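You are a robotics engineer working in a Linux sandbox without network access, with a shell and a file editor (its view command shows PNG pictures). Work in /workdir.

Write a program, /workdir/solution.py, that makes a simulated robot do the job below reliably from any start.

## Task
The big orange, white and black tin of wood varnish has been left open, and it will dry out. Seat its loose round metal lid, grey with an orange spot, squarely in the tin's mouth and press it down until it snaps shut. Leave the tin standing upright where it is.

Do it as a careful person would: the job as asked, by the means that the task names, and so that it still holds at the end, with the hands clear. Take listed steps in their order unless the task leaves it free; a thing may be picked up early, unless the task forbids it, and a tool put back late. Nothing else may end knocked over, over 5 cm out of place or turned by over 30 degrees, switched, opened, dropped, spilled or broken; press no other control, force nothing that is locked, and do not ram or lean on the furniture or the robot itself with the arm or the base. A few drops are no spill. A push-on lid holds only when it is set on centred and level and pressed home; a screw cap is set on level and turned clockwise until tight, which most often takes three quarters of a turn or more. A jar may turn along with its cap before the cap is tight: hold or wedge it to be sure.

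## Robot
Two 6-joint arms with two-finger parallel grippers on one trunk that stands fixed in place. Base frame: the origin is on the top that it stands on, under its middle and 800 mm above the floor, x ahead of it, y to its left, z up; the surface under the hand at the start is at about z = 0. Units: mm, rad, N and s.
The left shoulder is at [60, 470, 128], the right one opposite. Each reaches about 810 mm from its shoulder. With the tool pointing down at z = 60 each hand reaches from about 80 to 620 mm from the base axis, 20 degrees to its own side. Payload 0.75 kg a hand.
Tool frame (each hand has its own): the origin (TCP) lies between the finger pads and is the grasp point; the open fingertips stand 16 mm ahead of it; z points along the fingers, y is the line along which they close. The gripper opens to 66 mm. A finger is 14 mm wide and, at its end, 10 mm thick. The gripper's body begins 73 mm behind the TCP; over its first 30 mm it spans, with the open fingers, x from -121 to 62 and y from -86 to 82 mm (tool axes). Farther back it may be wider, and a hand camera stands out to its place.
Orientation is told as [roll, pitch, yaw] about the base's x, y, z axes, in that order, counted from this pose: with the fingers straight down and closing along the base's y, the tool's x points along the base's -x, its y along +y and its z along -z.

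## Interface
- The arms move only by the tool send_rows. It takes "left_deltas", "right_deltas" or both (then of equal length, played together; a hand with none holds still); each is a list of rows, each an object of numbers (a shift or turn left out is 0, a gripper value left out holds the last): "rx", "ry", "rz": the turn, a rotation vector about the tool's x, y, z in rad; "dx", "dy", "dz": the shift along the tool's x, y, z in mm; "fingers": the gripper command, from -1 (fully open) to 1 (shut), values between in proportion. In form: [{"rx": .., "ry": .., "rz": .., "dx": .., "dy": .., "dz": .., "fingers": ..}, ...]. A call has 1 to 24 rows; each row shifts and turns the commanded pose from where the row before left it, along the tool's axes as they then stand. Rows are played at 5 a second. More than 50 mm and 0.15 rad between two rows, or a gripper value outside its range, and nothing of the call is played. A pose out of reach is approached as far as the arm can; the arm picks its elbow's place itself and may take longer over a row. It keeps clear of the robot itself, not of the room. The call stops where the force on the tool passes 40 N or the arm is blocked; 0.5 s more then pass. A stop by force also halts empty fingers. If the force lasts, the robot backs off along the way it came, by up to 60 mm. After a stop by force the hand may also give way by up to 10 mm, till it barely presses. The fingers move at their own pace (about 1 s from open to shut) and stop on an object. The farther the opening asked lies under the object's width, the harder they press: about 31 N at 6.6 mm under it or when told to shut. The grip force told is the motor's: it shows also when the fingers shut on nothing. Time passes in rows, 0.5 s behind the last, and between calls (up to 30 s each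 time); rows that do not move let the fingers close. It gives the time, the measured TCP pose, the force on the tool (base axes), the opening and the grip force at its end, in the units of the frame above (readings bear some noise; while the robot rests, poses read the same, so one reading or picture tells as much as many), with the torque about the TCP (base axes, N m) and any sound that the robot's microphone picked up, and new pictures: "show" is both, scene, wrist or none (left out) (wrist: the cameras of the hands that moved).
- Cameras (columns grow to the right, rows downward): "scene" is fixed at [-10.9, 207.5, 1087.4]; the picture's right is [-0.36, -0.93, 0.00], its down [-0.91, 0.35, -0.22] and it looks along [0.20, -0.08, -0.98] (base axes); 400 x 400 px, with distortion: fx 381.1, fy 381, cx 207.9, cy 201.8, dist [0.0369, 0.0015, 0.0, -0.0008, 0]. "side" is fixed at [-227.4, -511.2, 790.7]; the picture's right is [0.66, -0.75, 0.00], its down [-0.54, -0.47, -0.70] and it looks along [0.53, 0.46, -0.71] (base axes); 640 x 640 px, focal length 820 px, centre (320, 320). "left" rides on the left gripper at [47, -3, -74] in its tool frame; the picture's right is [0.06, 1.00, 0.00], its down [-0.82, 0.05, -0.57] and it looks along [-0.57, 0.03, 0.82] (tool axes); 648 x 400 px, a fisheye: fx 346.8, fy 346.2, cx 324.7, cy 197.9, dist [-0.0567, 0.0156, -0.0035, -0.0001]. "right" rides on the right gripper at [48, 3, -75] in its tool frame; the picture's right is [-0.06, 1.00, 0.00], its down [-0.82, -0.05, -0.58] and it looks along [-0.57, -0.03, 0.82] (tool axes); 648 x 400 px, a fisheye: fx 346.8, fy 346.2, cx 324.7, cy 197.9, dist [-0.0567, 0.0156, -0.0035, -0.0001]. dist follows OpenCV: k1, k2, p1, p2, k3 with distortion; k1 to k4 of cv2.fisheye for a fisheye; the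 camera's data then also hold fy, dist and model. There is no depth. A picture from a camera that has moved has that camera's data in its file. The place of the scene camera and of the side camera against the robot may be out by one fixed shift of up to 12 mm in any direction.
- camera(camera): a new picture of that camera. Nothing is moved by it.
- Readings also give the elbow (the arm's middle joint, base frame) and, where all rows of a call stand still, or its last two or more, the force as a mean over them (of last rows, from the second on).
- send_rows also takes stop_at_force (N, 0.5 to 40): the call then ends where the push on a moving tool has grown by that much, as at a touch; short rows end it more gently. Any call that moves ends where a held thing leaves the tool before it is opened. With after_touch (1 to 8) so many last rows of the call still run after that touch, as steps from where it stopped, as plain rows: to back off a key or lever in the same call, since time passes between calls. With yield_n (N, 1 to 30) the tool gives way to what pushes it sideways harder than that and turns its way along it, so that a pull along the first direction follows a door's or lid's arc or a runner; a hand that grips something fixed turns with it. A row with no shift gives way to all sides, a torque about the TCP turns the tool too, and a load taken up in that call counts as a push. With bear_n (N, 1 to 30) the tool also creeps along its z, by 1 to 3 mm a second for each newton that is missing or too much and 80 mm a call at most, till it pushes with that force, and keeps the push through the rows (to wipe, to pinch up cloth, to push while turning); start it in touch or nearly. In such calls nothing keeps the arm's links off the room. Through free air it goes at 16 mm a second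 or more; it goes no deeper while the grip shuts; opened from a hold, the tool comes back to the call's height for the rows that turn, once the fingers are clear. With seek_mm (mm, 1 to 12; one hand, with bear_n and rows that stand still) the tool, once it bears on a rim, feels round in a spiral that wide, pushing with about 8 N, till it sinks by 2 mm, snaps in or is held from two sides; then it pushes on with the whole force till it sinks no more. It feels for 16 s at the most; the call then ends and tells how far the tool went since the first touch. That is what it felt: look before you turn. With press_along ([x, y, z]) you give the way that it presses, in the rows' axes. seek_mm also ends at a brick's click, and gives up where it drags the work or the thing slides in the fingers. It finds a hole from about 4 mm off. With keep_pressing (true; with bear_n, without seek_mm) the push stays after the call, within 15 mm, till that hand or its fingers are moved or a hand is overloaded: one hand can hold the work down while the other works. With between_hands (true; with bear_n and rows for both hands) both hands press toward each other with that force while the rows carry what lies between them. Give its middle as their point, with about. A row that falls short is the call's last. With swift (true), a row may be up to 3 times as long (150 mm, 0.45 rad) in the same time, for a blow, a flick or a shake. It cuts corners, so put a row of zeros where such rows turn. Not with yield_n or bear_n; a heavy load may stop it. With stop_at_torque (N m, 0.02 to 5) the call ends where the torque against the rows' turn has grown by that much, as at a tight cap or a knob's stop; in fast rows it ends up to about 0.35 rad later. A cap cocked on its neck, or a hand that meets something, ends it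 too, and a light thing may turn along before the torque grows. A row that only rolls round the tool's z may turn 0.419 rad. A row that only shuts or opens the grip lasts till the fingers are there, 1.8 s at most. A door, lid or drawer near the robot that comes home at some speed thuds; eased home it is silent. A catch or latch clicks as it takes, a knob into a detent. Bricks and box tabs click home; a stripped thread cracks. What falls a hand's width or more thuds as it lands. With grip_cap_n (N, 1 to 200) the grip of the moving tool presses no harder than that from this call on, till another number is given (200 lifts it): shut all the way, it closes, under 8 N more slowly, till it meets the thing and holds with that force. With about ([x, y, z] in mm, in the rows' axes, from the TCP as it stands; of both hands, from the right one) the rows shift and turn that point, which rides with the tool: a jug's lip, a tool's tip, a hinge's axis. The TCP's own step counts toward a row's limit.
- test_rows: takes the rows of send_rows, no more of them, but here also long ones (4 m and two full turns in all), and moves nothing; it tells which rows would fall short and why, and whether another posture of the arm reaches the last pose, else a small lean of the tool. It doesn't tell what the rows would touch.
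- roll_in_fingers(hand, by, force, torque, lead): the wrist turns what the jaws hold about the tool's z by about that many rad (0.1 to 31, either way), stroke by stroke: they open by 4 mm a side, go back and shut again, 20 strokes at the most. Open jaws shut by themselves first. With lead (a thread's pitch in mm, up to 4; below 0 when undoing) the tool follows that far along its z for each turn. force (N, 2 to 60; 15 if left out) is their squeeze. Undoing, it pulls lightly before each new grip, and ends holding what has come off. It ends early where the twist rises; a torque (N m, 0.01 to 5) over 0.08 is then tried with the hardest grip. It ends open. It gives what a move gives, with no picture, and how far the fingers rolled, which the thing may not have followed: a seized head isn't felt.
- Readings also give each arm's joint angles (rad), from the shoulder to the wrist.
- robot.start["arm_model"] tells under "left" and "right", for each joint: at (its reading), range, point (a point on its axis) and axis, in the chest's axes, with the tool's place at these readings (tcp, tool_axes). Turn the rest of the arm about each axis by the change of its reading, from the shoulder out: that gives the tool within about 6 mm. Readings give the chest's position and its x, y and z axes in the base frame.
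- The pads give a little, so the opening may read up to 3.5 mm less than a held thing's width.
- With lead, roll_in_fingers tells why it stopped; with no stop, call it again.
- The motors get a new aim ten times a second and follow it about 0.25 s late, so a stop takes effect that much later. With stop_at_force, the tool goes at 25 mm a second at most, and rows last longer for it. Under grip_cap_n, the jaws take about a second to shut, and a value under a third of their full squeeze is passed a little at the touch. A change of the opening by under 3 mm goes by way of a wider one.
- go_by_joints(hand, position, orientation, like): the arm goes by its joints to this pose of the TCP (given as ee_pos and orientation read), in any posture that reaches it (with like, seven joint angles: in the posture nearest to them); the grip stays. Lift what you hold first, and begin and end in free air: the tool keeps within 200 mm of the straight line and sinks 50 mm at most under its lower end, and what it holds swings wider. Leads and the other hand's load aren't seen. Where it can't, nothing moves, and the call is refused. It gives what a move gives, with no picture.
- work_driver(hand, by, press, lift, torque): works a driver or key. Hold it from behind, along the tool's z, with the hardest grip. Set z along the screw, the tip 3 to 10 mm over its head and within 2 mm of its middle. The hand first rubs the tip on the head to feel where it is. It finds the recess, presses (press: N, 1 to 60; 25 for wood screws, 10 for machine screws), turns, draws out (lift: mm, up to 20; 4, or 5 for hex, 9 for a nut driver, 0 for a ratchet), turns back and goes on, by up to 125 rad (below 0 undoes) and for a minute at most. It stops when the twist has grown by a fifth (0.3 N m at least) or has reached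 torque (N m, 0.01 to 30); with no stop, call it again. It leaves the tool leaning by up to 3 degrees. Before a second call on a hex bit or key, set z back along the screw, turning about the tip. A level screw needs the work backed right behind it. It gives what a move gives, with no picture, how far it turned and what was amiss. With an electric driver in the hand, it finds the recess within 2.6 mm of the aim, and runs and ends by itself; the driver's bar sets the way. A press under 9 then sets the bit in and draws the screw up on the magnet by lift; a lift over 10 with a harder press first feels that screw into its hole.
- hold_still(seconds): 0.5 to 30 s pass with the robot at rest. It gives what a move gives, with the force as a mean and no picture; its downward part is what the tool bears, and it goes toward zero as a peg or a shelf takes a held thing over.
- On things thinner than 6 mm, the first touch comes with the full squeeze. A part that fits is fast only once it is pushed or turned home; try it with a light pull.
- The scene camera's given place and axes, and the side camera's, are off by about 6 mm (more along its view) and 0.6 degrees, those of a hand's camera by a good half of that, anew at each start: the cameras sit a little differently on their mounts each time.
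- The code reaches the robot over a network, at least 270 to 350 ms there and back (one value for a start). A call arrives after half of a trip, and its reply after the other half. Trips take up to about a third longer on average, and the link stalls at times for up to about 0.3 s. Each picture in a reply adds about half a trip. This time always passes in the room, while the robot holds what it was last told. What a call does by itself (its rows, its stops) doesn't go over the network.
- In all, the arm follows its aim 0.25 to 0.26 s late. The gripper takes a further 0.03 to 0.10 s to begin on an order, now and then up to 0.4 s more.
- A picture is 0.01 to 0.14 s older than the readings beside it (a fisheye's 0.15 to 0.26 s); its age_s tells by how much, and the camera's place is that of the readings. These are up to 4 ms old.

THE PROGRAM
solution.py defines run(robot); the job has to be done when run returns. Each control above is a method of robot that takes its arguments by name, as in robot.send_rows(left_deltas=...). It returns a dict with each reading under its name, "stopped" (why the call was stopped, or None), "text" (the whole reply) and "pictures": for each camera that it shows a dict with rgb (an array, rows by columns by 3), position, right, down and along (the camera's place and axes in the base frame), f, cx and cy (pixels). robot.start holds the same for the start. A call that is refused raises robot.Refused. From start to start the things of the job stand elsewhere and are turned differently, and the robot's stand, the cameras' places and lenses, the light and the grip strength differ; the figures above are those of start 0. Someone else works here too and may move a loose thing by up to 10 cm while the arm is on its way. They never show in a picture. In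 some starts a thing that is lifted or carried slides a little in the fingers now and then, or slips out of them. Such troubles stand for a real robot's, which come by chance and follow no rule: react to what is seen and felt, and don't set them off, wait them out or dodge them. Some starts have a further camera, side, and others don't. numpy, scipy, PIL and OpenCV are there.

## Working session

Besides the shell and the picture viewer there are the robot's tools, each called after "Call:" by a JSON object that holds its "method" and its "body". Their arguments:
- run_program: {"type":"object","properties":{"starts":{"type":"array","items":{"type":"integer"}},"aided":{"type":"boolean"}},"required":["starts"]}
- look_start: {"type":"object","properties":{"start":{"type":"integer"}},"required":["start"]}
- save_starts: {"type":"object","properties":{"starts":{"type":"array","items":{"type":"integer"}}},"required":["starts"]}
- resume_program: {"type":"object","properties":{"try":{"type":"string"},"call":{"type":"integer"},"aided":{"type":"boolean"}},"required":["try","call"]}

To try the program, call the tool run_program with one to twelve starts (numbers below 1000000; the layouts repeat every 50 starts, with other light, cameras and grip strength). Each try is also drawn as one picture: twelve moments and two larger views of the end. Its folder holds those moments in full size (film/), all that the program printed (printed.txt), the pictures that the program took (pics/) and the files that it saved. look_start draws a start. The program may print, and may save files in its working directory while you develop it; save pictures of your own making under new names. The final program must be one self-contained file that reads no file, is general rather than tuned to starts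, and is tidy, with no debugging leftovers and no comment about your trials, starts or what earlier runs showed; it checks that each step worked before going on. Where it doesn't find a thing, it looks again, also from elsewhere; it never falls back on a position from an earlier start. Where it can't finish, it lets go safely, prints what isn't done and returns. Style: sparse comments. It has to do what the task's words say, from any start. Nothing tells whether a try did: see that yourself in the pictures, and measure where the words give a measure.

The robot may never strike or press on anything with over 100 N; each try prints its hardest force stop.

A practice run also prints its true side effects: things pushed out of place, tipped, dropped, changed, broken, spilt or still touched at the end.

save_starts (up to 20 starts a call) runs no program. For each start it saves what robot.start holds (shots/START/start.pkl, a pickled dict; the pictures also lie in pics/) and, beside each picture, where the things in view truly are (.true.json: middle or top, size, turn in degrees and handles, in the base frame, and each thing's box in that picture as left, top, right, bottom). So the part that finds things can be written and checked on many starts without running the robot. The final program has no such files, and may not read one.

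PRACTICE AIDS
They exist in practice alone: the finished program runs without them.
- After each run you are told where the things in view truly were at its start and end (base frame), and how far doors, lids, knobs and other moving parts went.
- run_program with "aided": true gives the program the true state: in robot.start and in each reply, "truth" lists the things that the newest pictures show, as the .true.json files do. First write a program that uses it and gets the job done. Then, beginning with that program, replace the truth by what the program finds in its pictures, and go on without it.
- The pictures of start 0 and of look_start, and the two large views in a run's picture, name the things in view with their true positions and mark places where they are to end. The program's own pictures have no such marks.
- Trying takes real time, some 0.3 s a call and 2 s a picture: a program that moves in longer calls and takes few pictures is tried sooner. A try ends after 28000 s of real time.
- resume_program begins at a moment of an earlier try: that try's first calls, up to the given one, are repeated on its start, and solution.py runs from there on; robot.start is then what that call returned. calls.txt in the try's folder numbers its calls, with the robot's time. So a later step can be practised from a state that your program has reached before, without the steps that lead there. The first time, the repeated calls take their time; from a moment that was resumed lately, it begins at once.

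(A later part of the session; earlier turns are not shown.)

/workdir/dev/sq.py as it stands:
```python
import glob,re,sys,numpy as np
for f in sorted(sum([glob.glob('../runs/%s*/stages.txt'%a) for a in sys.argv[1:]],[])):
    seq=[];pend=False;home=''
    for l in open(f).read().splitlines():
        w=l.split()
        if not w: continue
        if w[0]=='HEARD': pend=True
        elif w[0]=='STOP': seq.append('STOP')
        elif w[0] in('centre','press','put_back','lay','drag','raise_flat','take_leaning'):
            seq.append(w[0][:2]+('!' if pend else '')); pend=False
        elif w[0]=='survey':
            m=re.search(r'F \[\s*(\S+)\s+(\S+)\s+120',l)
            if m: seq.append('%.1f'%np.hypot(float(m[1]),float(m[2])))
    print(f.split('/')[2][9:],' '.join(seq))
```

Call:
{"method": "run_program", "body": {"starts": [22006,22108,22222,22344,22449,22505,22621,22712,22833,22942,23043,23111], "aided": false}}

```text
start 22006: the program ran to its end; ended at 95 s after 34 calls; force stops 0; side effects: none; picture: runs/039_start22006/film.png
truly, at the start (base frame, mm): wood varnish tin middle [158.0, -78.0, 59.0], turned 62.0 degrees; model table middle [310.0, 375.0, 51.0], turned 172.0 degrees; model stool middle [480.0, 340.0, 38.0], turned -168.0 degrees; plywood offcut middle [410.0, 545.0, 5.0], turned -145.0 degrees; paint mixing cup middle [260.0, 485.0, 23.0], turned -180.0 degrees; plywood offcut middle [385.0, 600.0, 5.0], turned 160.0 degrees; beeswax block middle [275.0, 590.0, 11.0], turned -85.0 degrees; battery charger middle [520.0, 600.0, 14.0], turned -90.0 degrees; small wooden chair middle [627.0, -481.0, 165.0], turned 174.0 degrees; blue art brush middle [430.0, 255.0, 5.0], turned -3.0 degrees; rinsing glass middle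 [265.0, 255.0, 46.0], turned 180.0 degrees; sanding block middle [425.0, 710.0, 15.0], turned -176.0 degrees; charging lead middle [602.0, 360.0, 2.0]; sponge middle [275.0, 705.0, 16.0]; red art brush middle [425.0, 215.0, 5.0], turned 3.0 degrees; turntable plate middle [624.0, -491.0, 72.0], turned to 0.0 degrees (shut 0.0, open 90.0)
truly, at the end (base frame, mm): wood varnish tin middle [156.0, -75.0, 59.0], turned 62.0 degrees; model table middle [310.0, 375.0, 51.0], turned 172.0 degrees; paint mixing cup middle [260.0, 485.0, 23.0], turned -180.0 degrees; model stool middle [480.0, 340.0, 38.0], turned -168.0 degrees; beeswax block middle [275.0, 590.0, 11.0], turned -85.0 degrees; plywood offcut middle [410.0, 545.0, 5.0], turned -145.0 degrees; rinsing glass middle [265.0, 255.0, 46.0], turned 180.0 degrees; plywood offcut middle [385.0, 600.0, 5.0], turned 160.0 degrees; small wooden chair middle [627.0, -481.0, 165.0], turned 174.0 degrees; blue art brush middle [430.0, 255.0, 5.0], turned -3.0 degrees; sponge middle [275.0, 705.0, 16.0]; battery charger middle [520.0, 600.0, 14.0], turned -90.0 degrees; turntable plate middle [624.0, -491.0, 72.0], turned to 0.0 degrees (shut 0.0, open 90.0); lid of the green paint middle [270.0, 145.0, 45.0], turned 180.0 degrees; lid of the blue paint middle [350.0, 145.0, 45.0], turned 180.0 degrees; red art brush middle [425.0, 215.0, 5.0], turned 3.0 degrees
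truly, parts that move: turntable plate turns from 0 (shut) to 90 (open) degrees: 0 at the start, 0 to 0 on the way, 0 at the end; teach arm fore link turns from 0 (shut) to 100 (open) degrees: 0 at the start, 0 to 0 on the way, 0 at the end; teach arm upper link turns from 0 (shut) to 60 (open) degrees: -0 at the start, -0 to -0 on the way, -0 at the end; teach arm hand turns from 0 (shut) to 110 (open) degrees: 0 at the start, 0 to 0 on the way, 0 at the end
The lid is shut.
cent pres

start 22108: the program ran to its end; ended at 127 s after 44 calls; force stops 0; side effects: none; picture: runs/039_start22108/film.png
truly, at the start (base frame, mm): wood varnish tin middle [179.0, -58.0, 59.0], turned -129.0 degrees; lid middle [200.0, -105.0, 119.0], turned 180.0 degrees; lid of the green paint middle [270.0, 145.0, 45.0], turned 180.0 degrees; lid of the blue paint middle [350.0, 145.0, 45.0], turned 180.0 degrees; pot of green paint middle [270.0, 145.0, 24.0], turned 180.0 degrees; pot of blue paint middle [350.0, 145.0, 24.0], turned 180.0 degrees; lid of the red paint middle [430.0, 145.0, 45.0], turned 180.0 degrees; pot of red paint middle [430.0, 145.0, 24.0], turned 180.0 degrees; red elbow wire middle [557.0, -52.0, 147.0]; green elbow wire middle [557.0, -51.0, 142.0]; teach arm upper link middle [563.0, -42.0, 127.0], turned to -0.0 degrees (shut 0.0, open 60.0); rinsing glass middle [265.0, 255.0, 46.0], turned 180.0 degrees; stirring stick middle [480.0, 95.0, 2.0], turned -4.0 degrees; teach arm fore link middle [554.0, -68.0, 90.0], turned to 0.0 degrees (shut 0.0, open 100.0); teach arm hand middle [549.0, -51.0, 38.0], turned to 0.0 degrees (shut 0.0, open 110.0); red art brush middle [425.0, 215.0, 5.0], turned 3.0 degrees
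truly, at the end (base frame, mm): wood varnish tin middle [178.0, -62.0, 59.0], turned -129.0 degrees; model table middle [310.0, 375.0, 51.0], turned 172.0 degrees; paint mixing cup middle [260.0, 485.0, 23.0], turned 180.0 degrees; model stool middle [480.0, 340.0, 38.0], turned -168.0 degrees; rinsing glass middle [265.0, 255.0, 46.0], turned 180.0 degrees; plywood offcut middle [385.0, 600.0, 5.0], turned 160.0 degrees; small wooden chair middle [627.0, -481.0, 165.0], turned 174.0 degrees; blue art brush middle [430.0, 255.0, 5.0], turned -3.0 degrees; turntable plate middle [623.0, -491.0, 72.0], turned to 0.0 degrees (shut 0.0, open 90.0); lid of the green paint middle [270.0, 145.0, 45.0], turned 180.0 degrees; lid of the blue paint middle [350.0, 145.0, 45.0], turned 180.0 degrees; red art brush middle [425.0, 215.0, 5.0], turned 3.0 degrees; sanding block middle [425.0, 710.0, 15.0], turned -176.0 degrees; lid of the red paint middle [430.0, 145.0, 45.0], turned 180.0 degrees; pot of green paint middle [270.0, 145.0, 24.0], turned 180.0 degrees; pot of blue paint middle [350.0, 145.0, 24.0], turned 180.0 degrees
truly, parts that move: teach arm upper link turns from 0 (shut) to 60 (open) degrees: -0 at the start, -0 to -0 on the way, -0 at the end; teach arm fore link turns from 0 (shut) to 100 (open) degrees: 0 at the start, 0 to 0 on the way, 0 at the end; teach arm hand turns from 0 (shut) to 110 (open) degrees: 0 at the start, 0 to 0 on the way, 0 at the end; turntable plate turns from 0 (shut) to 90 (open) degrees: 0 at the start, 0 to 0 on the way, 0 at the end
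The lid is shut.
cent pres put_

start 22222: the program ran to its end; ended at 87 s after 30 calls; force stops 0; side effects: none; picture: runs/039_start22222/film.png
truly, at the start (base frame, mm): wood varnish tin middle [178.0, -172.0, 59.0], turned -93.0 degrees; model table middle [310.0, 325.0, 51.0], turned 172.0 degrees; plywood offcut middle [410.0, 495.0, 5.0], turned -145.0 degrees; plywood offcut middle [385.0, 550.0, 5.0], turned 160.0 degrees; paint mixing cup middle [260.0, 435.0, 23.0], turned 180.0 degrees; model stool middle [480.0, 290.0, 38.0], turned -168.0 degrees; beeswax block middle [275.0, 540.0, 11.0], turned -85.0 degrees; battery charger middle [520.0, 550.0, 14.0], turned -90.0 degrees; sanding block middle [425.0, 660.0, 15.0], turned -176.0 degrees; small wooden chair middle [627.0, -531.0, 165.0], turned 174.0 degrees; sponge middle [275.0, 655.0, 16.0]; lid middle [200.0, -155.0, 119.0], turned 180.0 degrees; battery charger plug middle [628.0, 665.0, 78.0], turned -90.0 degrees; battery charger cord middle [574.0, 642.0, 11.0]; turntable plate middle [623.0, -541.0, 72.0], turned to 0.0 degrees (shut 0.0, open 90.0); charging lead middle [603.0, 310.0, 2.0]
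truly, at the end (base frame, mm): wood varnish tin middle [174.0, -176.0, 59.0], turned -92.0 degrees; model table middle [310.0, 325.0, 51.0], turned 172.0 degrees; paint mixing cup middle [260.0, 435.0, 23.0], turned 180.0 degrees; beeswax block middle [275.0, 540.0, 11.0], turned -85.0 degrees; plywood offcut middle [410.0, 495.0, 5.0], turned -145.0 degrees; plywood offcut middle [385.0, 550.0, 5.0], turned 160.0 degrees; model stool middle [480.0, 290.0, 38.0], turned -168.0 degrees; lid middle [176.0, -175.0, 119.0], turned -178.0 degrees; sponge middle [275.0, 655.0, 16.0]; small wooden chair middle [627.0, -531.0, 165.0], turned 174.0 degrees; rinsing glass middle [265.0, 205.0, 46.0], turned 180.0 degrees; battery charger middle [520.0, 550.0, 14.0], turned -90.0 degrees; sanding block middle [425.0, 660.0, 15.0], turned -176.0 degrees; turntable plate middle [623.0, -541.0, 72.0], turned to 0.0 degrees (shut 0.0, open 90.0); blue art brush middle [430.0, 205.0, 5.0], turned -3.0 degrees; red art brush middle [425.0, 165.0, 5.0], turned 3.0 degrees
truly, parts that move: turntable plate turns from 0 (shut) to 90 (open) degrees: 0 at the start, 0 to 0 on the way, 0 at the end; teach arm fore link turns from 0 (shut) to 100 (open) degrees: 0 at the start, 0 to 0 on the way, 0 at the end; teach arm upper link turns from 0 (shut) to 60 (open) degrees: -0 at the start, -0 to -0 on the way, -0 at the end; teach arm hand turns from 0 (shut) to 110 (open) degrees: 0 at the start, 0 to 0 on the way, 0 at the end; teach arm swivel turns from 0 (shut) to -45 (open) degrees: -0 at the start, -0 to -0 on the way, -0 at the end
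The lid is shut.
cent pres

start 22344: the program ran to its end; ended at 93 s after 32 calls; force stops 0; side effects: none; picture: runs/039_start22344/film.png
truly, at the start (base frame, mm): wood varnish tin middle [198.0, -147.0, 59.0], turned -131.0 degrees; plywood offcut middle [410.0, 495.0, 5.0], turned -145.0 degrees; model table middle [310.0, 325.0, 51.0], turned 172.0 degrees; plywood offcut middle [385.0, 550.0, 5.0], turned 160.0 degrees; paint mixing cup middle [260.0, 435.0, 23.0], turned 180.0 degrees; beeswax block middle [275.0, 540.0, 11.0], turned -85.0 degrees; battery charger middle [520.0, 550.0, 14.0], turned -90.0 degrees; model stool middle [480.0, 290.0, 38.0], turned -168.0 degrees; sanding block middle [425.0, 660.0, 15.0], turned -176.0 degrees; sponge middle [275.0, 655.0, 16.0]; lid middle [200.0, -155.0, 119.0], turned 180.0 degrees; battery charger cord middle [574.0, 642.0, 11.0]; battery charger plug middle [628.0, 665.0, 78.0], turned -90.0 degrees; charging lead middle [603.0, 310.0, 2.0]; blue art brush middle [430.0, 205.0, 5.0], turned -3.0 degrees; rinsing glass middle [265.0, 205.0, 46.0], turned 180.0 degrees
truly, at the end (base frame, mm): wood varnish tin middle [197.0, -141.0, 59.0], turned -130.0 degrees; model table middle [310.0, 325.0, 51.0], turned 172.0 degrees; paint mixing cup middle [260.0, 435.0, 23.0], turned 180.0 degrees; beeswax block middle [275.0, 540.0, 11.0], turned -85.0 degrees; plywood offcut middle [410.0, 495.0, 5.0], turned -145.0 degrees; plywood offcut middle [385.0, 550.0, 5.0], turned 160.0 degrees; model stool middle [480.0, 290.0, 38.0], turned -168.0 degrees; small wooden chair middle [627.0, -531.0, 165.0], turned 174.0 degrees; sponge middle [275.0, 655.0, 16.0]; rinsing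 glass middle [265.0, 205.0, 46.0], turned 180.0 degrees; lid middle [197.0, -141.0, 119.0], turned -179.0 degrees; battery charger middle [520.0, 550.0, 14.0], turned -90.0 degrees; sanding block middle [425.0, 660.0, 15.0], turned -176.0 degrees; turntable plate middle [623.0, -541.0, 72.0], turned to 0.0 degrees (shut 0.0, open 90.0); blue art brush middle [430.0, 205.0, 5.0], turned -3.0 degrees; red art brush middle [425.0, 165.0, 5.0], turned 3.0 degrees
truly, parts that move: teach arm fore link turns from 0 (shut) to 100 (open) degrees: 0 at the start, 0 to 0 on the way, 0 at the end; teach arm upper link turns from 0 (shut) to 60 (open) degrees: -0 at the start, -0 to -0 on the way, -0 at the end; turntable plate turns from 0 (shut) to 90 (open) degrees: 0 at the start, 0 to 0 on the way, 0 at the end; teach arm hand turns from 0 (shut) to 110 (open) degrees: 0 at the start, 0 to 0 on the way, 0 at the end; teach arm swivel turns from 0 (shut) to -45 (open) degrees: -0 at the start, -0 to -0 on the way, -0 at the end
The lid is shut.
cent pres

start 22449: the program ran to its end; ended at 173 s after 73 calls; force stops 0; side effects: none; picture: runs/039_start22449/film.png
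truly, at the start (base frame, mm): wood varnish tin middle [159.0, -73.0, 59.0], turned -170.0 degrees; model table middle [310.0, 425.0, 51.0], turned 172.0 degrees; model stool middle [480.0, 390.0, 38.0], turned -168.0 degrees; plywood offcut middle [410.0, 595.0, 5.0], turned -145.0 degrees; paint mixing cup middle [260.0, 535.0, 23.0], turned -180.0 degrees; blue art brush middle [430.0, 305.0, 5.0], turned -3.0 degrees; plywood offcut middle [385.0, 650.0, 5.0], turned 160.0 degrees; rinsing glass middle [265.0, 305.0, 46.0], turned 180.0 degrees; beeswax block middle [275.0, 640.0, 11.0], turned -85.0 degrees; red art brush middle [425.0, 265.0, 5.0], turned 3.0 degrees; battery charger middle [520.0, 650.0, 14.0], turned -90.0 degrees; charging lead middle [602.0, 410.0, 2.0]; lid of the red paint middle [430.0, 195.0, 45.0], turned 180.0 degrees; lid of the blue paint middle [350.0, 195.0, 45.0], turned 180.0 degrees; pot of red paint middle [430.0, 195.0, 24.0], turned 180.0 degrees; pot of blue paint middle [350.0, 195.0, 24.0], turned 180.0 degrees
truly, at the end (base frame, mm): wood varnish tin middle [162.0, -73.0, 59.0], turned -173.0 degrees; model table middle [310.0, 425.0, 51.0], turned 172.0 degrees; paint mixing cup middle [260.0, 535.0, 23.0], turned -180.0 degrees; model stool middle [480.0, 390.0, 38.0], turned -168.0 degrees; rinsing glass middle [265.0, 305.0, 46.0], turned 180.0 degrees; small wooden chair middle [627.0, -431.0, 165.0], turned 174.0 degrees; plywood offcut middle [410.0, 595.0, 5.0], turned -145.0 degrees; beeswax block middle [275.0, 640.0, 11.0], turned -85.0 degrees; blue art brush middle [430.0, 305.0, 5.0], turned -3.0 degrees; lid of the green paint middle [270.0, 195.0, 45.0], turned 180.0 degrees; lid of the blue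 paint middle [350.0, 195.0, 45.0], turned 180.0 degrees; plywood offcut middle [385.0, 650.0, 5.0], turned 160.0 degrees; red art brush middle [425.0, 265.0, 5.0], turned 3.0 degrees; lid of the red paint middle [430.0, 195.0, 45.0], turned 180.0 degrees; turntable plate middle [624.0, -441.0, 72.0], turned to 0.0 degrees (shut 0.0, open 90.0); pot of green paint middle [270.0, 195.0, 24.0], turned 180.0 degrees
truly, parts that move: teach arm fore link turns from 0 (shut) to 100 (open) degrees: 0 at the start, 0 to 0 on the way, 0 at the end; teach arm upper link turns from 0 (shut) to 60 (open) degrees: -0 at the start, -0 to -0 on the way, -0 at the end; teach arm hand turns from 0 (shut) to 110 (open) degrees: 0 at the start, 0 to 0 on the way, 0 at the end; teach arm swivel turns from 0 (shut) to -45 (open) degrees: -0 at the start, -0 to -0 on the way, -0 at the end; turntable plate turns from 0 (shut) to 90 (open) degrees: 0 at the start, 0 to 0 on the way, 0 at the end
The lid is shut.
cent pres cent pres put_

start 22505: the program ran to its end; ended at 344 s after 121 calls; force stops 0; side effects: none; picture: runs/039_start22505/film.png
truly, at the start (base frame, mm): wood varnish tin middle [181.0, 38.0, 59.0], turned -139.0 degrees; lid of the blue paint middle [350.0, 195.0, 45.0], turned 180.0 degrees; lid of the green paint middle [270.0, 195.0, 45.0], turned 180.0 degrees; lid of the red paint middle [430.0, 195.0, 45.0], turned 180.0 degrees; pot of blue paint middle [350.0, 195.0, 24.0], turned 180.0 degrees; lid middle [214.0, -25.0, 49.0], turned -159.0 degrees; pot of green paint middle [270.0, 195.0, 24.0], turned 180.0 degrees; pot of red paint middle [430.0, 195.0, 24.0], turned 180.0 degrees; rinsing glass middle [265.0,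 305.0, 46.0], turned 180.0 degrees; teach arm fore link middle [554.0, -18.0, 90.0], turned to 0.0 degrees (shut 0.0, open 100.0); teach arm upper link middle [563.0, 8.0, 127.0], turned to -0.0 degrees (shut 0.0, open 60.0); stirring stick middle [480.0, 145.0, 2.0], turned -4.0 degrees; red art brush middle [425.0, 265.0, 5.0], turned 3.0 degrees; teach arm hand middle [549.0, -1.0, 38.0], turned to 0.0 degrees (shut 0.0, open 110.0); blue art brush middle [430.0, 305.0, 5.0], turned -3.0 degrees; model table middle [310.0, 425.0, 51.0], turned 172.0 degrees
truly, at the end (base frame, mm): wood varnish tin middle [182.0, 34.0, 59.0], turned -140.0 degrees; model table middle [310.0, 425.0, 51.0], turned 172.0 degrees; paint mixing cup middle [260.0, 535.0, 23.0], turned 180.0 degrees; model stool middle [480.0, 390.0, 38.0], turned -168.0 degrees; rinsing glass middle [265.0, 305.0, 46.0], turned 180.0 degrees; beeswax block middle [275.0, 640.0, 11.0], turned -85.0 degrees; small wooden chair middle [627.0, -431.0, 165.0], turned 174.0 degrees; blue art brush middle [430.0, 305.0, 5.0], turned -3.0 degrees; plywood offcut middle [385.0, 650.0, 5.0], turned 160.0 degrees; lid of the blue paint middle [350.0, 195.0, 45.0], turned 180.0 degrees; lid of the green paint middle [270.0, 195.0, 45.0], turned 180.0 degrees; red art brush middle [425.0, 265.0, 5.0], turned 3.0 degrees; lid of the red paint middle [430.0, 195.0, 45.0], turned 180.0 degrees; pot of blue paint middle [350.0, 195.0, 24.0], turned 180.0 degrees; pot of green paint middle [270.0, 195.0, 24.0], turned 180.0 degrees; turntable plate middle [623.0, -441.0, 72.0], turned to 0.0 degrees (shut 0.0, open 90.0)
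truly, parts that move: teach arm fore link turns from 0 (shut) to 100 (open) degrees: 0 at the start, 0 to 0 on the way, 0 at the end; teach arm upper link turns from 0 (shut) to 60 (open) degrees: -0 at the start, -0 to -0 on the way, -0 at the end; teach arm hand turns from 0 (shut) to 110 (open) degrees: 0 at the start, 0 to 0 on the way, 0 at the end; teach arm swivel turns from 0 (shut) to -45 (open) degrees: -0 at the start, -0 to -0 on the way, -0 at the end; turntable plate turns from 0 (shut) to 90 (open) degrees: 0 at the start, 0 to 0 on the way, 0 at the end
The lid is shut.
take lay cent cent pres cent pres put_

start 22621: the program ran to its end; ended at 205 s after 83 calls; force stops 0; side effects: none; picture: runs/039_start22621/film.png
truly, at the start (base frame, mm): wood varnish tin middle [86.0, -235.0, 59.0], turned -101.0 degrees; sanding block middle [425.0, 510.0, 15.0], turned -176.0 degrees; plywood offcut middle [385.0, 400.0, 5.0], turned 160.0 degrees; sponge middle [275.0, 505.0, 16.0]; plywood offcut middle [410.0, 345.0, 5.0], turned -145.0 degrees; battery charger middle [520.0, 400.0, 14.0], turned -90.0 degrees; beeswax block middle [275.0, 390.0, 11.0], turned -85.0 degrees; battery charger plug middle [628.0, 515.0, 78.0], turned -90.0 degrees; battery charger cord middle [574.0, 492.0, 11.0]; paint mixing cup middle [260.0, 285.0, 23.0], turned 180.0 degrees; model table middle [310.0, 175.0, 51.0], turned 172.0 degrees; teach arm upper link middle [563.0, -242.0, 127.0], turned to -0.0 degrees (shut 0.0, open 60.0); teach arm fore link middle [554.0, -268.0, 90.0], turned to 0.0 degrees (shut 0.0, open 100.0); lid middle [200.0, -305.0, 2.0], turned 180.0 degrees; model stool middle [480.0, 140.0, 38.0], turned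 -168.0 degrees; teach arm hand middle [549.0, -251.0, 38.0], turned to 0.0 degrees (shut 0.0, open 110.0)
truly, at the end (base frame, mm): wood varnish tin middle [85.0, -236.0, 59.0], turned -107.0 degrees; sponge middle [275.0, 505.0, 16.0]; beeswax block middle [275.0, 390.0, 11.0], turned -85.0 degrees; plywood offcut middle [385.0, 400.0, 5.0], turned 160.0 degrees; sanding block middle [425.0, 510.0, 15.0], turned -176.0 degrees; paint mixing cup middle [260.0, 285.0, 23.0], turned 180.0 degrees; plywood offcut middle [410.0, 345.0, 5.0], turned -145.0 degrees; lid middle [85.0, -236.0, 119.0], turned -172.0 degrees; model table middle [310.0, 175.0, 51.0], turned 172.0 degrees; battery charger middle [520.0, 400.0, 14.0], turned -90.0 degrees; teach arm upper link middle [563.0, -242.0, 127.0], turned to -0.0 degrees (shut 0.0, open 60.0); teach arm fore link middle [554.0, -268.0, 90.0], turned to 0.0 degrees (shut 0.0, open 100.0); battery charger plug middle [628.0, 515.0, 78.0], turned -90.0 degrees; battery charger cord middle [574.0, 492.0, 11.0]; teach arm hand middle [549.0, -251.0, 38.0], turned to 0.0 degrees (shut 0.0, open 110.0); small wooden chair middle [627.0, -681.0, 165.0], turned 174.0 degrees
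truly, parts that move: teach arm upper link turns from 0 (shut) to 60 (open) degrees: -0 at the start, -0 to -0 on the way, -0 at the end; teach arm fore link turns from 0 (shut) to 100 (open) degrees: 0 at the start, 0 to 0 on the way, 0 at the end; teach arm hand turns from 0 (shut) to 110 (open) degrees: 0 at the start, 0 to 0 on the way, 0 at the end; teach arm swivel turns from 0 (shut) to -45 (open) degrees: -0 at the start, -0 to -0 on the way, -0 at the end
The lid is shut.
drag rais lay cent pres put_

start 22712: the program ran to its end; ended at 277 s after 104 calls; force stops 0; side effects: none; picture: runs/039_start22712/film.png
truly, at the start (base frame, mm): wood varnish tin middle [62.0, -122.0, 59.0], turned -81.0 degrees; plywood offcut middle [410.0, 495.0, 5.0], turned -145.0 degrees; model table middle [310.0, 325.0, 51.0], turned 172.0 degrees; plywood offcut middle [385.0, 550.0, 5.0], turned 160.0 degrees; paint mixing cup middle [260.0, 435.0, 23.0], turned -180.0 degrees; beeswax block middle [275.0, 540.0, 11.0], turned -85.0 degrees; battery charger middle [520.0, 550.0, 14.0], turned -90.0 degrees; model stool middle [480.0, 290.0, 38.0], turned -168.0 degrees; sanding block middle [425.0, 660.0, 15.0], turned -176.0 degrees; sponge middle [275.0, 655.0, 16.0]; battery charger cord middle [574.0, 642.0, 11.0]; charging lead middle [602.0, 310.0, 2.0]; blue art brush middle [430.0, 205.0, 5.0], turned -3.0 degrees; rinsing glass middle [265.0, 205.0, 46.0], turned 180.0 degrees; red art brush middle [425.0, 165.0, 5.0], turned 3.0 degrees; small wooden chair middle [627.0, -531.0, 165.0], turned 174.0 degrees
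truly, at the end (base frame, mm): wood varnish tin middle [63.0, -122.0, 59.0], turned -85.0 degrees; model table middle [310.0, 325.0, 51.0], turned 172.0 degrees; paint mixing cup middle [260.0, 435.0, 23.0], turned -180.0 degrees; beeswax block middle [275.0, 540.0, 11.0], turned -85.0 degrees; plywood offcut middle [410.0, 495.0, 5.0], turned -145.0 degrees; plywood offcut middle [385.0, 550.0, 5.0], turned 160.0 degrees; model stool middle [480.0, 290.0, 38.0], turned -168.0 degrees; small wooden chair middle [627.0, -531.0, 165.0], turned 174.0 degrees; sponge middle [275.0, 655.0, 16.0]; rinsing glass middle [265.0, 205.0, 46.0], turned 180.0 degrees; battery charger middle [520.0, 550.0, 14.0], turned -90.0 degrees; sanding block middle [425.0, 660.0, 15.0], turned -176.0 degrees; turntable plate middle [624.0, -541.0, 72.0], turned to 0.0 degrees (shut 0.0, open 90.0); blue art brush middle [430.0, 205.0, 5.0], turned -3.0 degrees; red art brush middle [425.0, 165.0, 5.0], turned 3.0 degrees; lid of the green paint middle [270.0, 95.0, 45.0], turned 180.0 degrees
truly, parts that move: turntable plate turns from 0 (shut) to 90 (open) degrees: 0 at the start, 0 to 0 on the way, 0 at the end; teach arm fore link turns from 0 (shut) to 100 (open) degrees: 0 at the start, 0 to 0 on the way, 0 at the end; teach arm hand turns from 0 (shut) to 110 (open) degrees: 0 at the start, 0 to 0 on the way, 0 at the end; teach arm upper link turns from 0 (shut) to 60 (open) degrees: -0 at the start, -0 to -0 on the way, -0 at the end
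The lid is shut.
drag rais lay cent pres put_ put_ put_

start 22833: the program ran to its end; ended at 288 s after 99 calls; force stops 0; side effects: none; picture: runs/039_start22833/film.png
truly, at the start (base frame, mm): wood varnish tin middle [164.0, 40.0, 59.0], turned -1.0 degrees; lid of the green paint middle [270.0, 145.0, 45.0], turned 180.0 degrees; lid of the blue paint middle [350.0, 145.0, 45.0], turned 180.0 degrees; red elbow wire middle [557.0, -52.0, 147.0]; lid middle [200.0, -105.0, 2.0], turned 180.0 degrees; pot of green paint middle [270.0, 145.0, 24.0], turned 180.0 degrees; teach arm upper link middle [563.0, -42.0, 127.0], turned to -0.0 degrees (shut 0.0, open 60.0); teach arm fore link middle [554.0, -68.0, 90.0], turned to 0.0 degrees (shut 0.0, open 100.0); pot of blue paint middle [350.0, 145.0, 24.0], turned 180.0 degrees; lid of the red paint middle [430.0, 145.0, 45.0], turned 180.0 degrees; rinsing glass middle [265.0, 255.0, 46.0], turned 180.0 degrees; teach arm hand middle [549.0, -51.0, 38.0], turned to 0.0 degrees (shut 0.0, open 110.0); pot of red paint middle [430.0, 145.0, 24.0], turned 180.0 degrees; teach arm swivel middle [587.0, -17.0, 85.0], turned to -0.0 degrees (shut 0.0, open -45.0); model table middle [310.0, 375.0, 51.0], turned 172.0 degrees; yellow signal wire middle [619.0, -58.0, 68.0]
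truly, at the end (base frame, mm): wood varnish tin middle [162.0, 37.0, 59.0], turned 2.0 degrees; model table middle [310.0, 375.0, 51.0], turned 172.0 degrees; paint mixing cup middle [260.0, 485.0, 23.0], turned 180.0 degrees; model stool middle [480.0, 340.0, 38.0], turned -168.0 degrees; beeswax block middle [275.0, 590.0, 11.0], turned -85.0 degrees; plywood offcut middle [410.0, 545.0, 5.0], turned -145.0 degrees; rinsing glass middle [265.0, 255.0, 46.0], turned 180.0 degrees; plywood offcut middle [385.0, 600.0, 5.0], turned 160.0 degrees; small wooden chair middle [627.0, -481.0, 165.0], turned 174.0 degrees; sponge middle [275.0, 705.0, 16.0]; blue art brush middle [430.0, 255.0, 5.0], turned -3.0 degrees; battery charger middle [520.0, 600.0, 14.0], turned -90.0 degrees; turntable plate middle [623.0, -491.0, 72.0], turned to 0.0 degrees (shut 0.0, open 90.0); lid of the green paint middle [270.0, 145.0, 45.0], turned 180.0 degrees; lid of the blue paint middle [350.0, 145.0, 45.0], turned 180.0 degrees; red art brush middle [425.0, 215.0, 5.0], turned 3.0 degrees
truly, parts that move: teach arm upper link turns from 0 (shut) to 60 (open) degrees: -0 at the start, -0 to -0 on the way, -0 at the end; teach arm fore link turns from 0 (shut) to 100 (open) degrees: 0 at the start, 0 to 0 on the way, 0 at the end; teach arm hand turns from 0 (shut) to 110 (open) degrees: 0 at the start, 0 to 0 on the way, 0 at the end; teach arm swivel turns from 0 (shut) to -45 (open) degrees: -0 at the start, -0 to -0 on the way, -0 at the end; turntable plate turns from 0 (shut) to 90 (open) degrees: 0 at the start, 0 to 0 on the way, 0 at the end
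The lid is shut.
drag rais lay cent pres put_

start 22942: the program ran to its end; ended at 227 s after 93 calls; force stops 0; side effects: none; picture: runs/039_start22942/film.png
truly, at the start (base frame, mm): wood varnish tin middle [79.0, -235.0, 59.0], turned -4.0 degrees; sanding block middle [425.0, 510.0, 15.0], turned -176.0 degrees; plywood offcut middle [385.0, 400.0, 5.0], turned 160.0 degrees; sponge middle [275.0, 505.0, 16.0]; plywood offcut middle [410.0, 345.0, 5.0], turned -145.0 degrees; battery charger middle [520.0, 400.0, 14.0], turned -90.0 degrees; beeswax block middle [275.0, 390.0, 11.0], turned -85.0 degrees; battery charger plug middle [628.0, 515.0, 78.0], turned -90.0 degrees; teach arm fore link middle [554.0, -268.0, 90.0], turned to 0.0 degrees (shut 0.0, open 100.0); teach arm upper link middle [563.0, -242.0, 127.0], turned to -0.0 degrees (shut 0.0, open 60.0); battery charger cord middle [574.0, 492.0, 11.0]; paint mixing cup middle [260.0, 285.0, 23.0], turned 180.0 degrees; teach arm hand middle [549.0, -251.0, 38.0], turned to 0.0 degrees (shut 0.0, open 110.0); lid middle [200.0, -305.0, 2.0], turned 180.0 degrees; small wooden chair middle [627.0, -681.0, 165.0], turned 174.0 degrees; teach arm swivel middle [587.0, -217.0, 85.0], turned to -0.0 degrees (shut 0.0, open -45.0)
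truly, at the end (base frame, mm): wood varnish tin middle [75.0, -234.0, 59.0], turned 9.0 degrees; sponge middle [275.0, 505.0, 16.0]; beeswax block middle [275.0, 390.0, 11.0], turned -85.0 degrees; plywood offcut middle [385.0, 400.0, 5.0], turned 160.0 degrees; sanding block middle [425.0, 510.0, 15.0], turned -176.0 degrees; paint mixing cup middle [260.0, 285.0, 23.0], turned 180.0 degrees; plywood offcut middle [410.0, 345.0, 5.0], turned -145.0 degrees; model table middle [310.0, 175.0, 51.0], turned 172.0 degrees; lid middle [75.0, -234.0, 119.0], turned -150.0 degrees; teach arm upper link middle [563.0, -242.0, 127.0], turned to -0.0 degrees (shut 0.0, open 60.0); teach arm fore link middle [554.0, -268.0, 90.0], turned to 0.0 degrees (shut 0.0, open 100.0); battery charger middle [520.0, 400.0, 14.0], turned -90.0 degrees; battery charger plug middle [628.0, 515.0, 78.0], turned -90.0 degrees; battery charger cord middle [574.0, 492.0, 11.0]; teach arm hand middle [549.0, -251.0, 38.0], turned to 0.0 degrees (shut 0.0, open 110.0); small wooden chair middle [627.0, -681.0, 165.0], turned 174.0 degrees
truly, parts that move: teach arm fore link turns from 0 (shut) to 100 (open) degrees: 0 at the start, 0 to 0 on the way, 0 at the end; teach arm upper link turns from 0 (shut) to 60 (open) degrees: -0 at the start, -0 to -0 on the way, -0 at the end; teach arm hand turns from 0 (shut) to 110 (open) degrees: 0 at the start, 0 to 0 on the way, 0 at the end; teach arm swivel turns from 0 (shut) to -45 (open) degrees: -0 at the start, -0 to -0 on the way, -0 at the end
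The lid is shut.
drag rais lay cent cent pres put_

start 23043: the program ran to its end; ended at 182 s after 63 calls; force stops 0; side effects: none; picture: runs/039_start23043/film.png
truly, at the start (base frame, mm): wood varnish tin middle [153.0, -29.0, 59.0], turned -147.0 degrees; lid of the blue paint middle [350.0, 145.0, 45.0], turned 180.0 degrees; lid of the green paint middle [270.0, 145.0, 45.0], turned 180.0 degrees; lid of the red paint middle [430.0, 145.0, 45.0], turned 180.0 degrees; pot of blue paint middle [350.0, 145.0, 24.0], turned 180.0 degrees; red elbow wire middle [557.0, -52.0, 147.0]; green elbow wire middle [557.0, -51.0, 142.0]; teach arm upper link middle [563.0, -42.0, 127.0], turned to -0.0 degrees (shut 0.0, open 60.0); pot of green paint middle [270.0, 145.0, 24.0], turned 180.0 degrees; pot of red paint middle [430.0, 145.0, 24.0], turned 180.0 degrees; lid middle [202.0, -66.0, 51.0], turned -139.0 degrees; teach arm fore link middle [554.0, -68.0, 90.0], turned to 0.0 degrees (shut 0.0, open 100.0); stirring stick middle [480.0, 95.0, 2.0], turned -4.0 degrees; teach arm swivel middle [587.0, -17.0, 85.0], turned to -0.0 degrees (shut 0.0, open -45.0); teach arm hand middle [549.0, -51.0, 38.0], turned to 0.0 degrees (shut 0.0, open 110.0); red art brush middle [425.0, 215.0, 5.0], turned 3.0 degrees
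truly, at the end (base frame, mm): wood varnish tin middle [153.0, -22.0, 59.0], turned -149.0 degrees; model table middle [310.0, 375.0, 51.0], turned 172.0 degrees; paint mixing cup middle [260.0, 485.0, 23.0], turned 180.0 degrees; model stool middle [480.0, 340.0, 38.0], turned -168.0 degrees; plywood offcut middle [410.0, 545.0, 5.0], turned -145.0 degrees; rinsing glass middle [265.0, 255.0, 46.0], turned 180.0 degrees; plywood offcut middle [385.0, 600.0, 5.0], turned 160.0 degrees; small wooden chair middle [627.0, -481.0, 165.0], turned 174.0 degrees; blue art brush middle [430.0, 255.0, 5.0], turned -3.0 degrees; battery charger middle [520.0, 600.0, 14.0], turned -90.0 degrees; turntable plate middle [623.0, -491.0, 72.0], turned to 0.0 degrees (shut 0.0, open 90.0); lid of the green paint middle [270.0, 145.0, 45.0], turned 180.0 degrees; lid of the blue paint middle [350.0, 145.0, 45.0], turned 180.0 degrees; sanding block middle [425.0, 710.0, 15.0], turned -176.0 degrees; red art brush middle [425.0, 215.0, 5.0], turned 3.0 degrees; lid of the red paint middle [430.0, 145.0, 45.0], turned 180.0 degrees
truly, parts that move: teach arm upper link turns from 0 (shut) to 60 (open) degrees: -0 at the start, -0 to -0 on the way, -0 at the end; teach arm fore link turns from 0 (shut) to 100 (open) degrees: 0 at the start, 0 to 0 on the way, 0 at the end; teach arm swivel turns from 0 (shut) to -45 (open) degrees: -0 at the start, -0 to -0 on the way, -0 at the end; teach arm hand turns from 0 (shut) to 110 (open) degrees: 0 at the start, 0 to 0 on the way, 0 at the end; turntable plate turns from 0 (shut) to 90 (open) degrees: 0 at the start, 0 to 0 on the way, 0 at the end
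The lid is shut.
take lay cent pres

start 23111: the program ran to its end; ended at 238 s after 89 calls; force stops 0; side effects: none; picture: runs/039_start23111/film.png
truly, at the start (base frame, mm): wood varnish tin middle [162.0, -110.0, 59.0], turned -70.0 degrees; model table middle [310.0, 325.0, 51.0], turned 172.0 degrees; plywood offcut middle [410.0, 495.0, 5.0], turned -145.0 degrees; plywood offcut middle [385.0, 550.0, 5.0], turned 160.0 degrees; paint mixing cup middle [260.0, 435.0, 23.0], turned 180.0 degrees; model stool middle [480.0, 290.0, 38.0], turned -168.0 degrees; beeswax block middle [275.0, 540.0, 11.0], turned -85.0 degrees; battery charger middle [520.0, 550.0, 14.0], turned -90.0 degrees; small wooden chair middle [627.0, -531.0, 165.0], turned 174.0 degrees; sanding block middle [425.0, 660.0, 15.0], turned -176.0 degrees; sponge middle [275.0, 655.0, 16.0]; battery charger plug middle [628.0, 665.0, 78.0], turned -90.0 degrees; turntable plate middle [623.0, -541.0, 72.0], turned to 0.0 degrees (shut 0.0, open 90.0); battery charger cord middle [574.0, 642.0, 11.0]; lid middle [240.0, -223.0, 2.0], turned -116.0 degrees; charging lead middle [603.0, 310.0, 2.0]
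truly, at the end (base frame, mm): wood varnish tin middle [161.0, -114.0, 59.0], turned -69.0 degrees; model table middle [310.0, 325.0, 51.0], turned 172.0 degrees; paint mixing cup middle [260.0, 435.0, 23.0], turned 180.0 degrees; beeswax block middle [275.0, 540.0, 11.0], turned -85.0 degrees; plywood offcut middle [410.0, 495.0, 5.0], turned -145.0 degrees; plywood offcut middle [385.0, 550.0, 5.0], turned 160.0 degrees; model stool middle [480.0, 290.0, 38.0], turned -168.0 degrees; sponge middle [275.0, 655.0, 16.0]; small wooden chair middle [627.0, -531.0, 165.0], turned 174.0 degrees; rinsing glass middle [265.0, 205.0, 46.0], turned 180.0 degrees; battery charger middle [520.0, 550.0, 14.0], turned -90.0 degrees; sanding block middle [425.0, 660.0, 15.0], turned -176.0 degrees; turntable plate middle [623.0, -541.0, 72.0], turned to 0.0 degrees (shut 0.0, open 90.0); blue art brush middle [430.0, 205.0, 5.0], turned -3.0 degrees; lid middle [161.0, -114.0, 119.0], turned -95.0 degrees; red art brush middle [425.0, 165.0, 5.0], turned 3.0 degrees
truly, parts that move: turntable plate turns from 0 (shut) to 90 (open) degrees: 0 at the start, 0 to 0 on the way, 0 at the end; teach arm fore link turns from 0 (shut) to 100 (open) degrees: 0 at the start, 0 to 0 on the way, 0 at the end; teach arm upper link turns from 0 (shut) to 60 (open) degrees: -0 at the start, -0 to -0 on the way, -0 at the end; teach arm hand turns from 0 (shut) to 110 (open) degrees: 0 at the start, 0 to 0 on the way, 0 at the end; teach arm swivel turns from 0 (shut) to -45 (open) degrees: -0 at the start, -0 to -0 on the way, -0 at the end
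The lid is shut.
drag rais lay cent pres put_
```

```bash
cd /workdir/dev; python3 sq.py 039; cd ..; wc -l src/*; cat dev/b.sh
```

```text
22006 49.9 ce 2.1 pr! 0.4
22108 51.5 ce 1.5 pr! 0.2 pu 0.4
22222 28.3 ce! 2.1 pr 2.3
22344 8.0 ce 1.6 pr! 0.3
22449 44.8 ce 2.2 pr 16.6 ce! 1.0 pr 1.1 pu 1.5
22505 ta la 31.8 31.3 ce 6.0 ce 1.6 pr 17.0 ce 1.2 pr! 0.4 pu 0.8
22621 dr ra la 22.5 ce 1.2 pr! 0.4 pu 0.7
22712 dr ra la 17.4 ce 1.5 pr! 0.4 pu 0.5 pu 0.5 pu 0.5
22833 dr ra la 35.0 34.9 ce 1.2 pr! 0.6 pu 0.4
22942 dr ra la 23.5 ce 2.8 ce 1.1 pr! 0.3 pu 0.4
23043 ta la 40.5 ce 1.8 pr! 0.7
23111 dr ra la 34.3 ce 2.1 pr! 0.5 pu 0.6
   84 src/a_geo.py
  185 src/b_arm.py
  155 src/c_see.py
  150 src/d_find.py
  118 src/e_hand.py
  545 src/f_job.py
 1237 total
#!/bin/bash
# b.sh [extra dev files]: builds solution.py from src/ plus dev extras
cd /workdir/dev; cat ../src/[a-z]_*.py "$@" > /workdir/solution.py; python3 -m py_compile /workdir/solution.py
```

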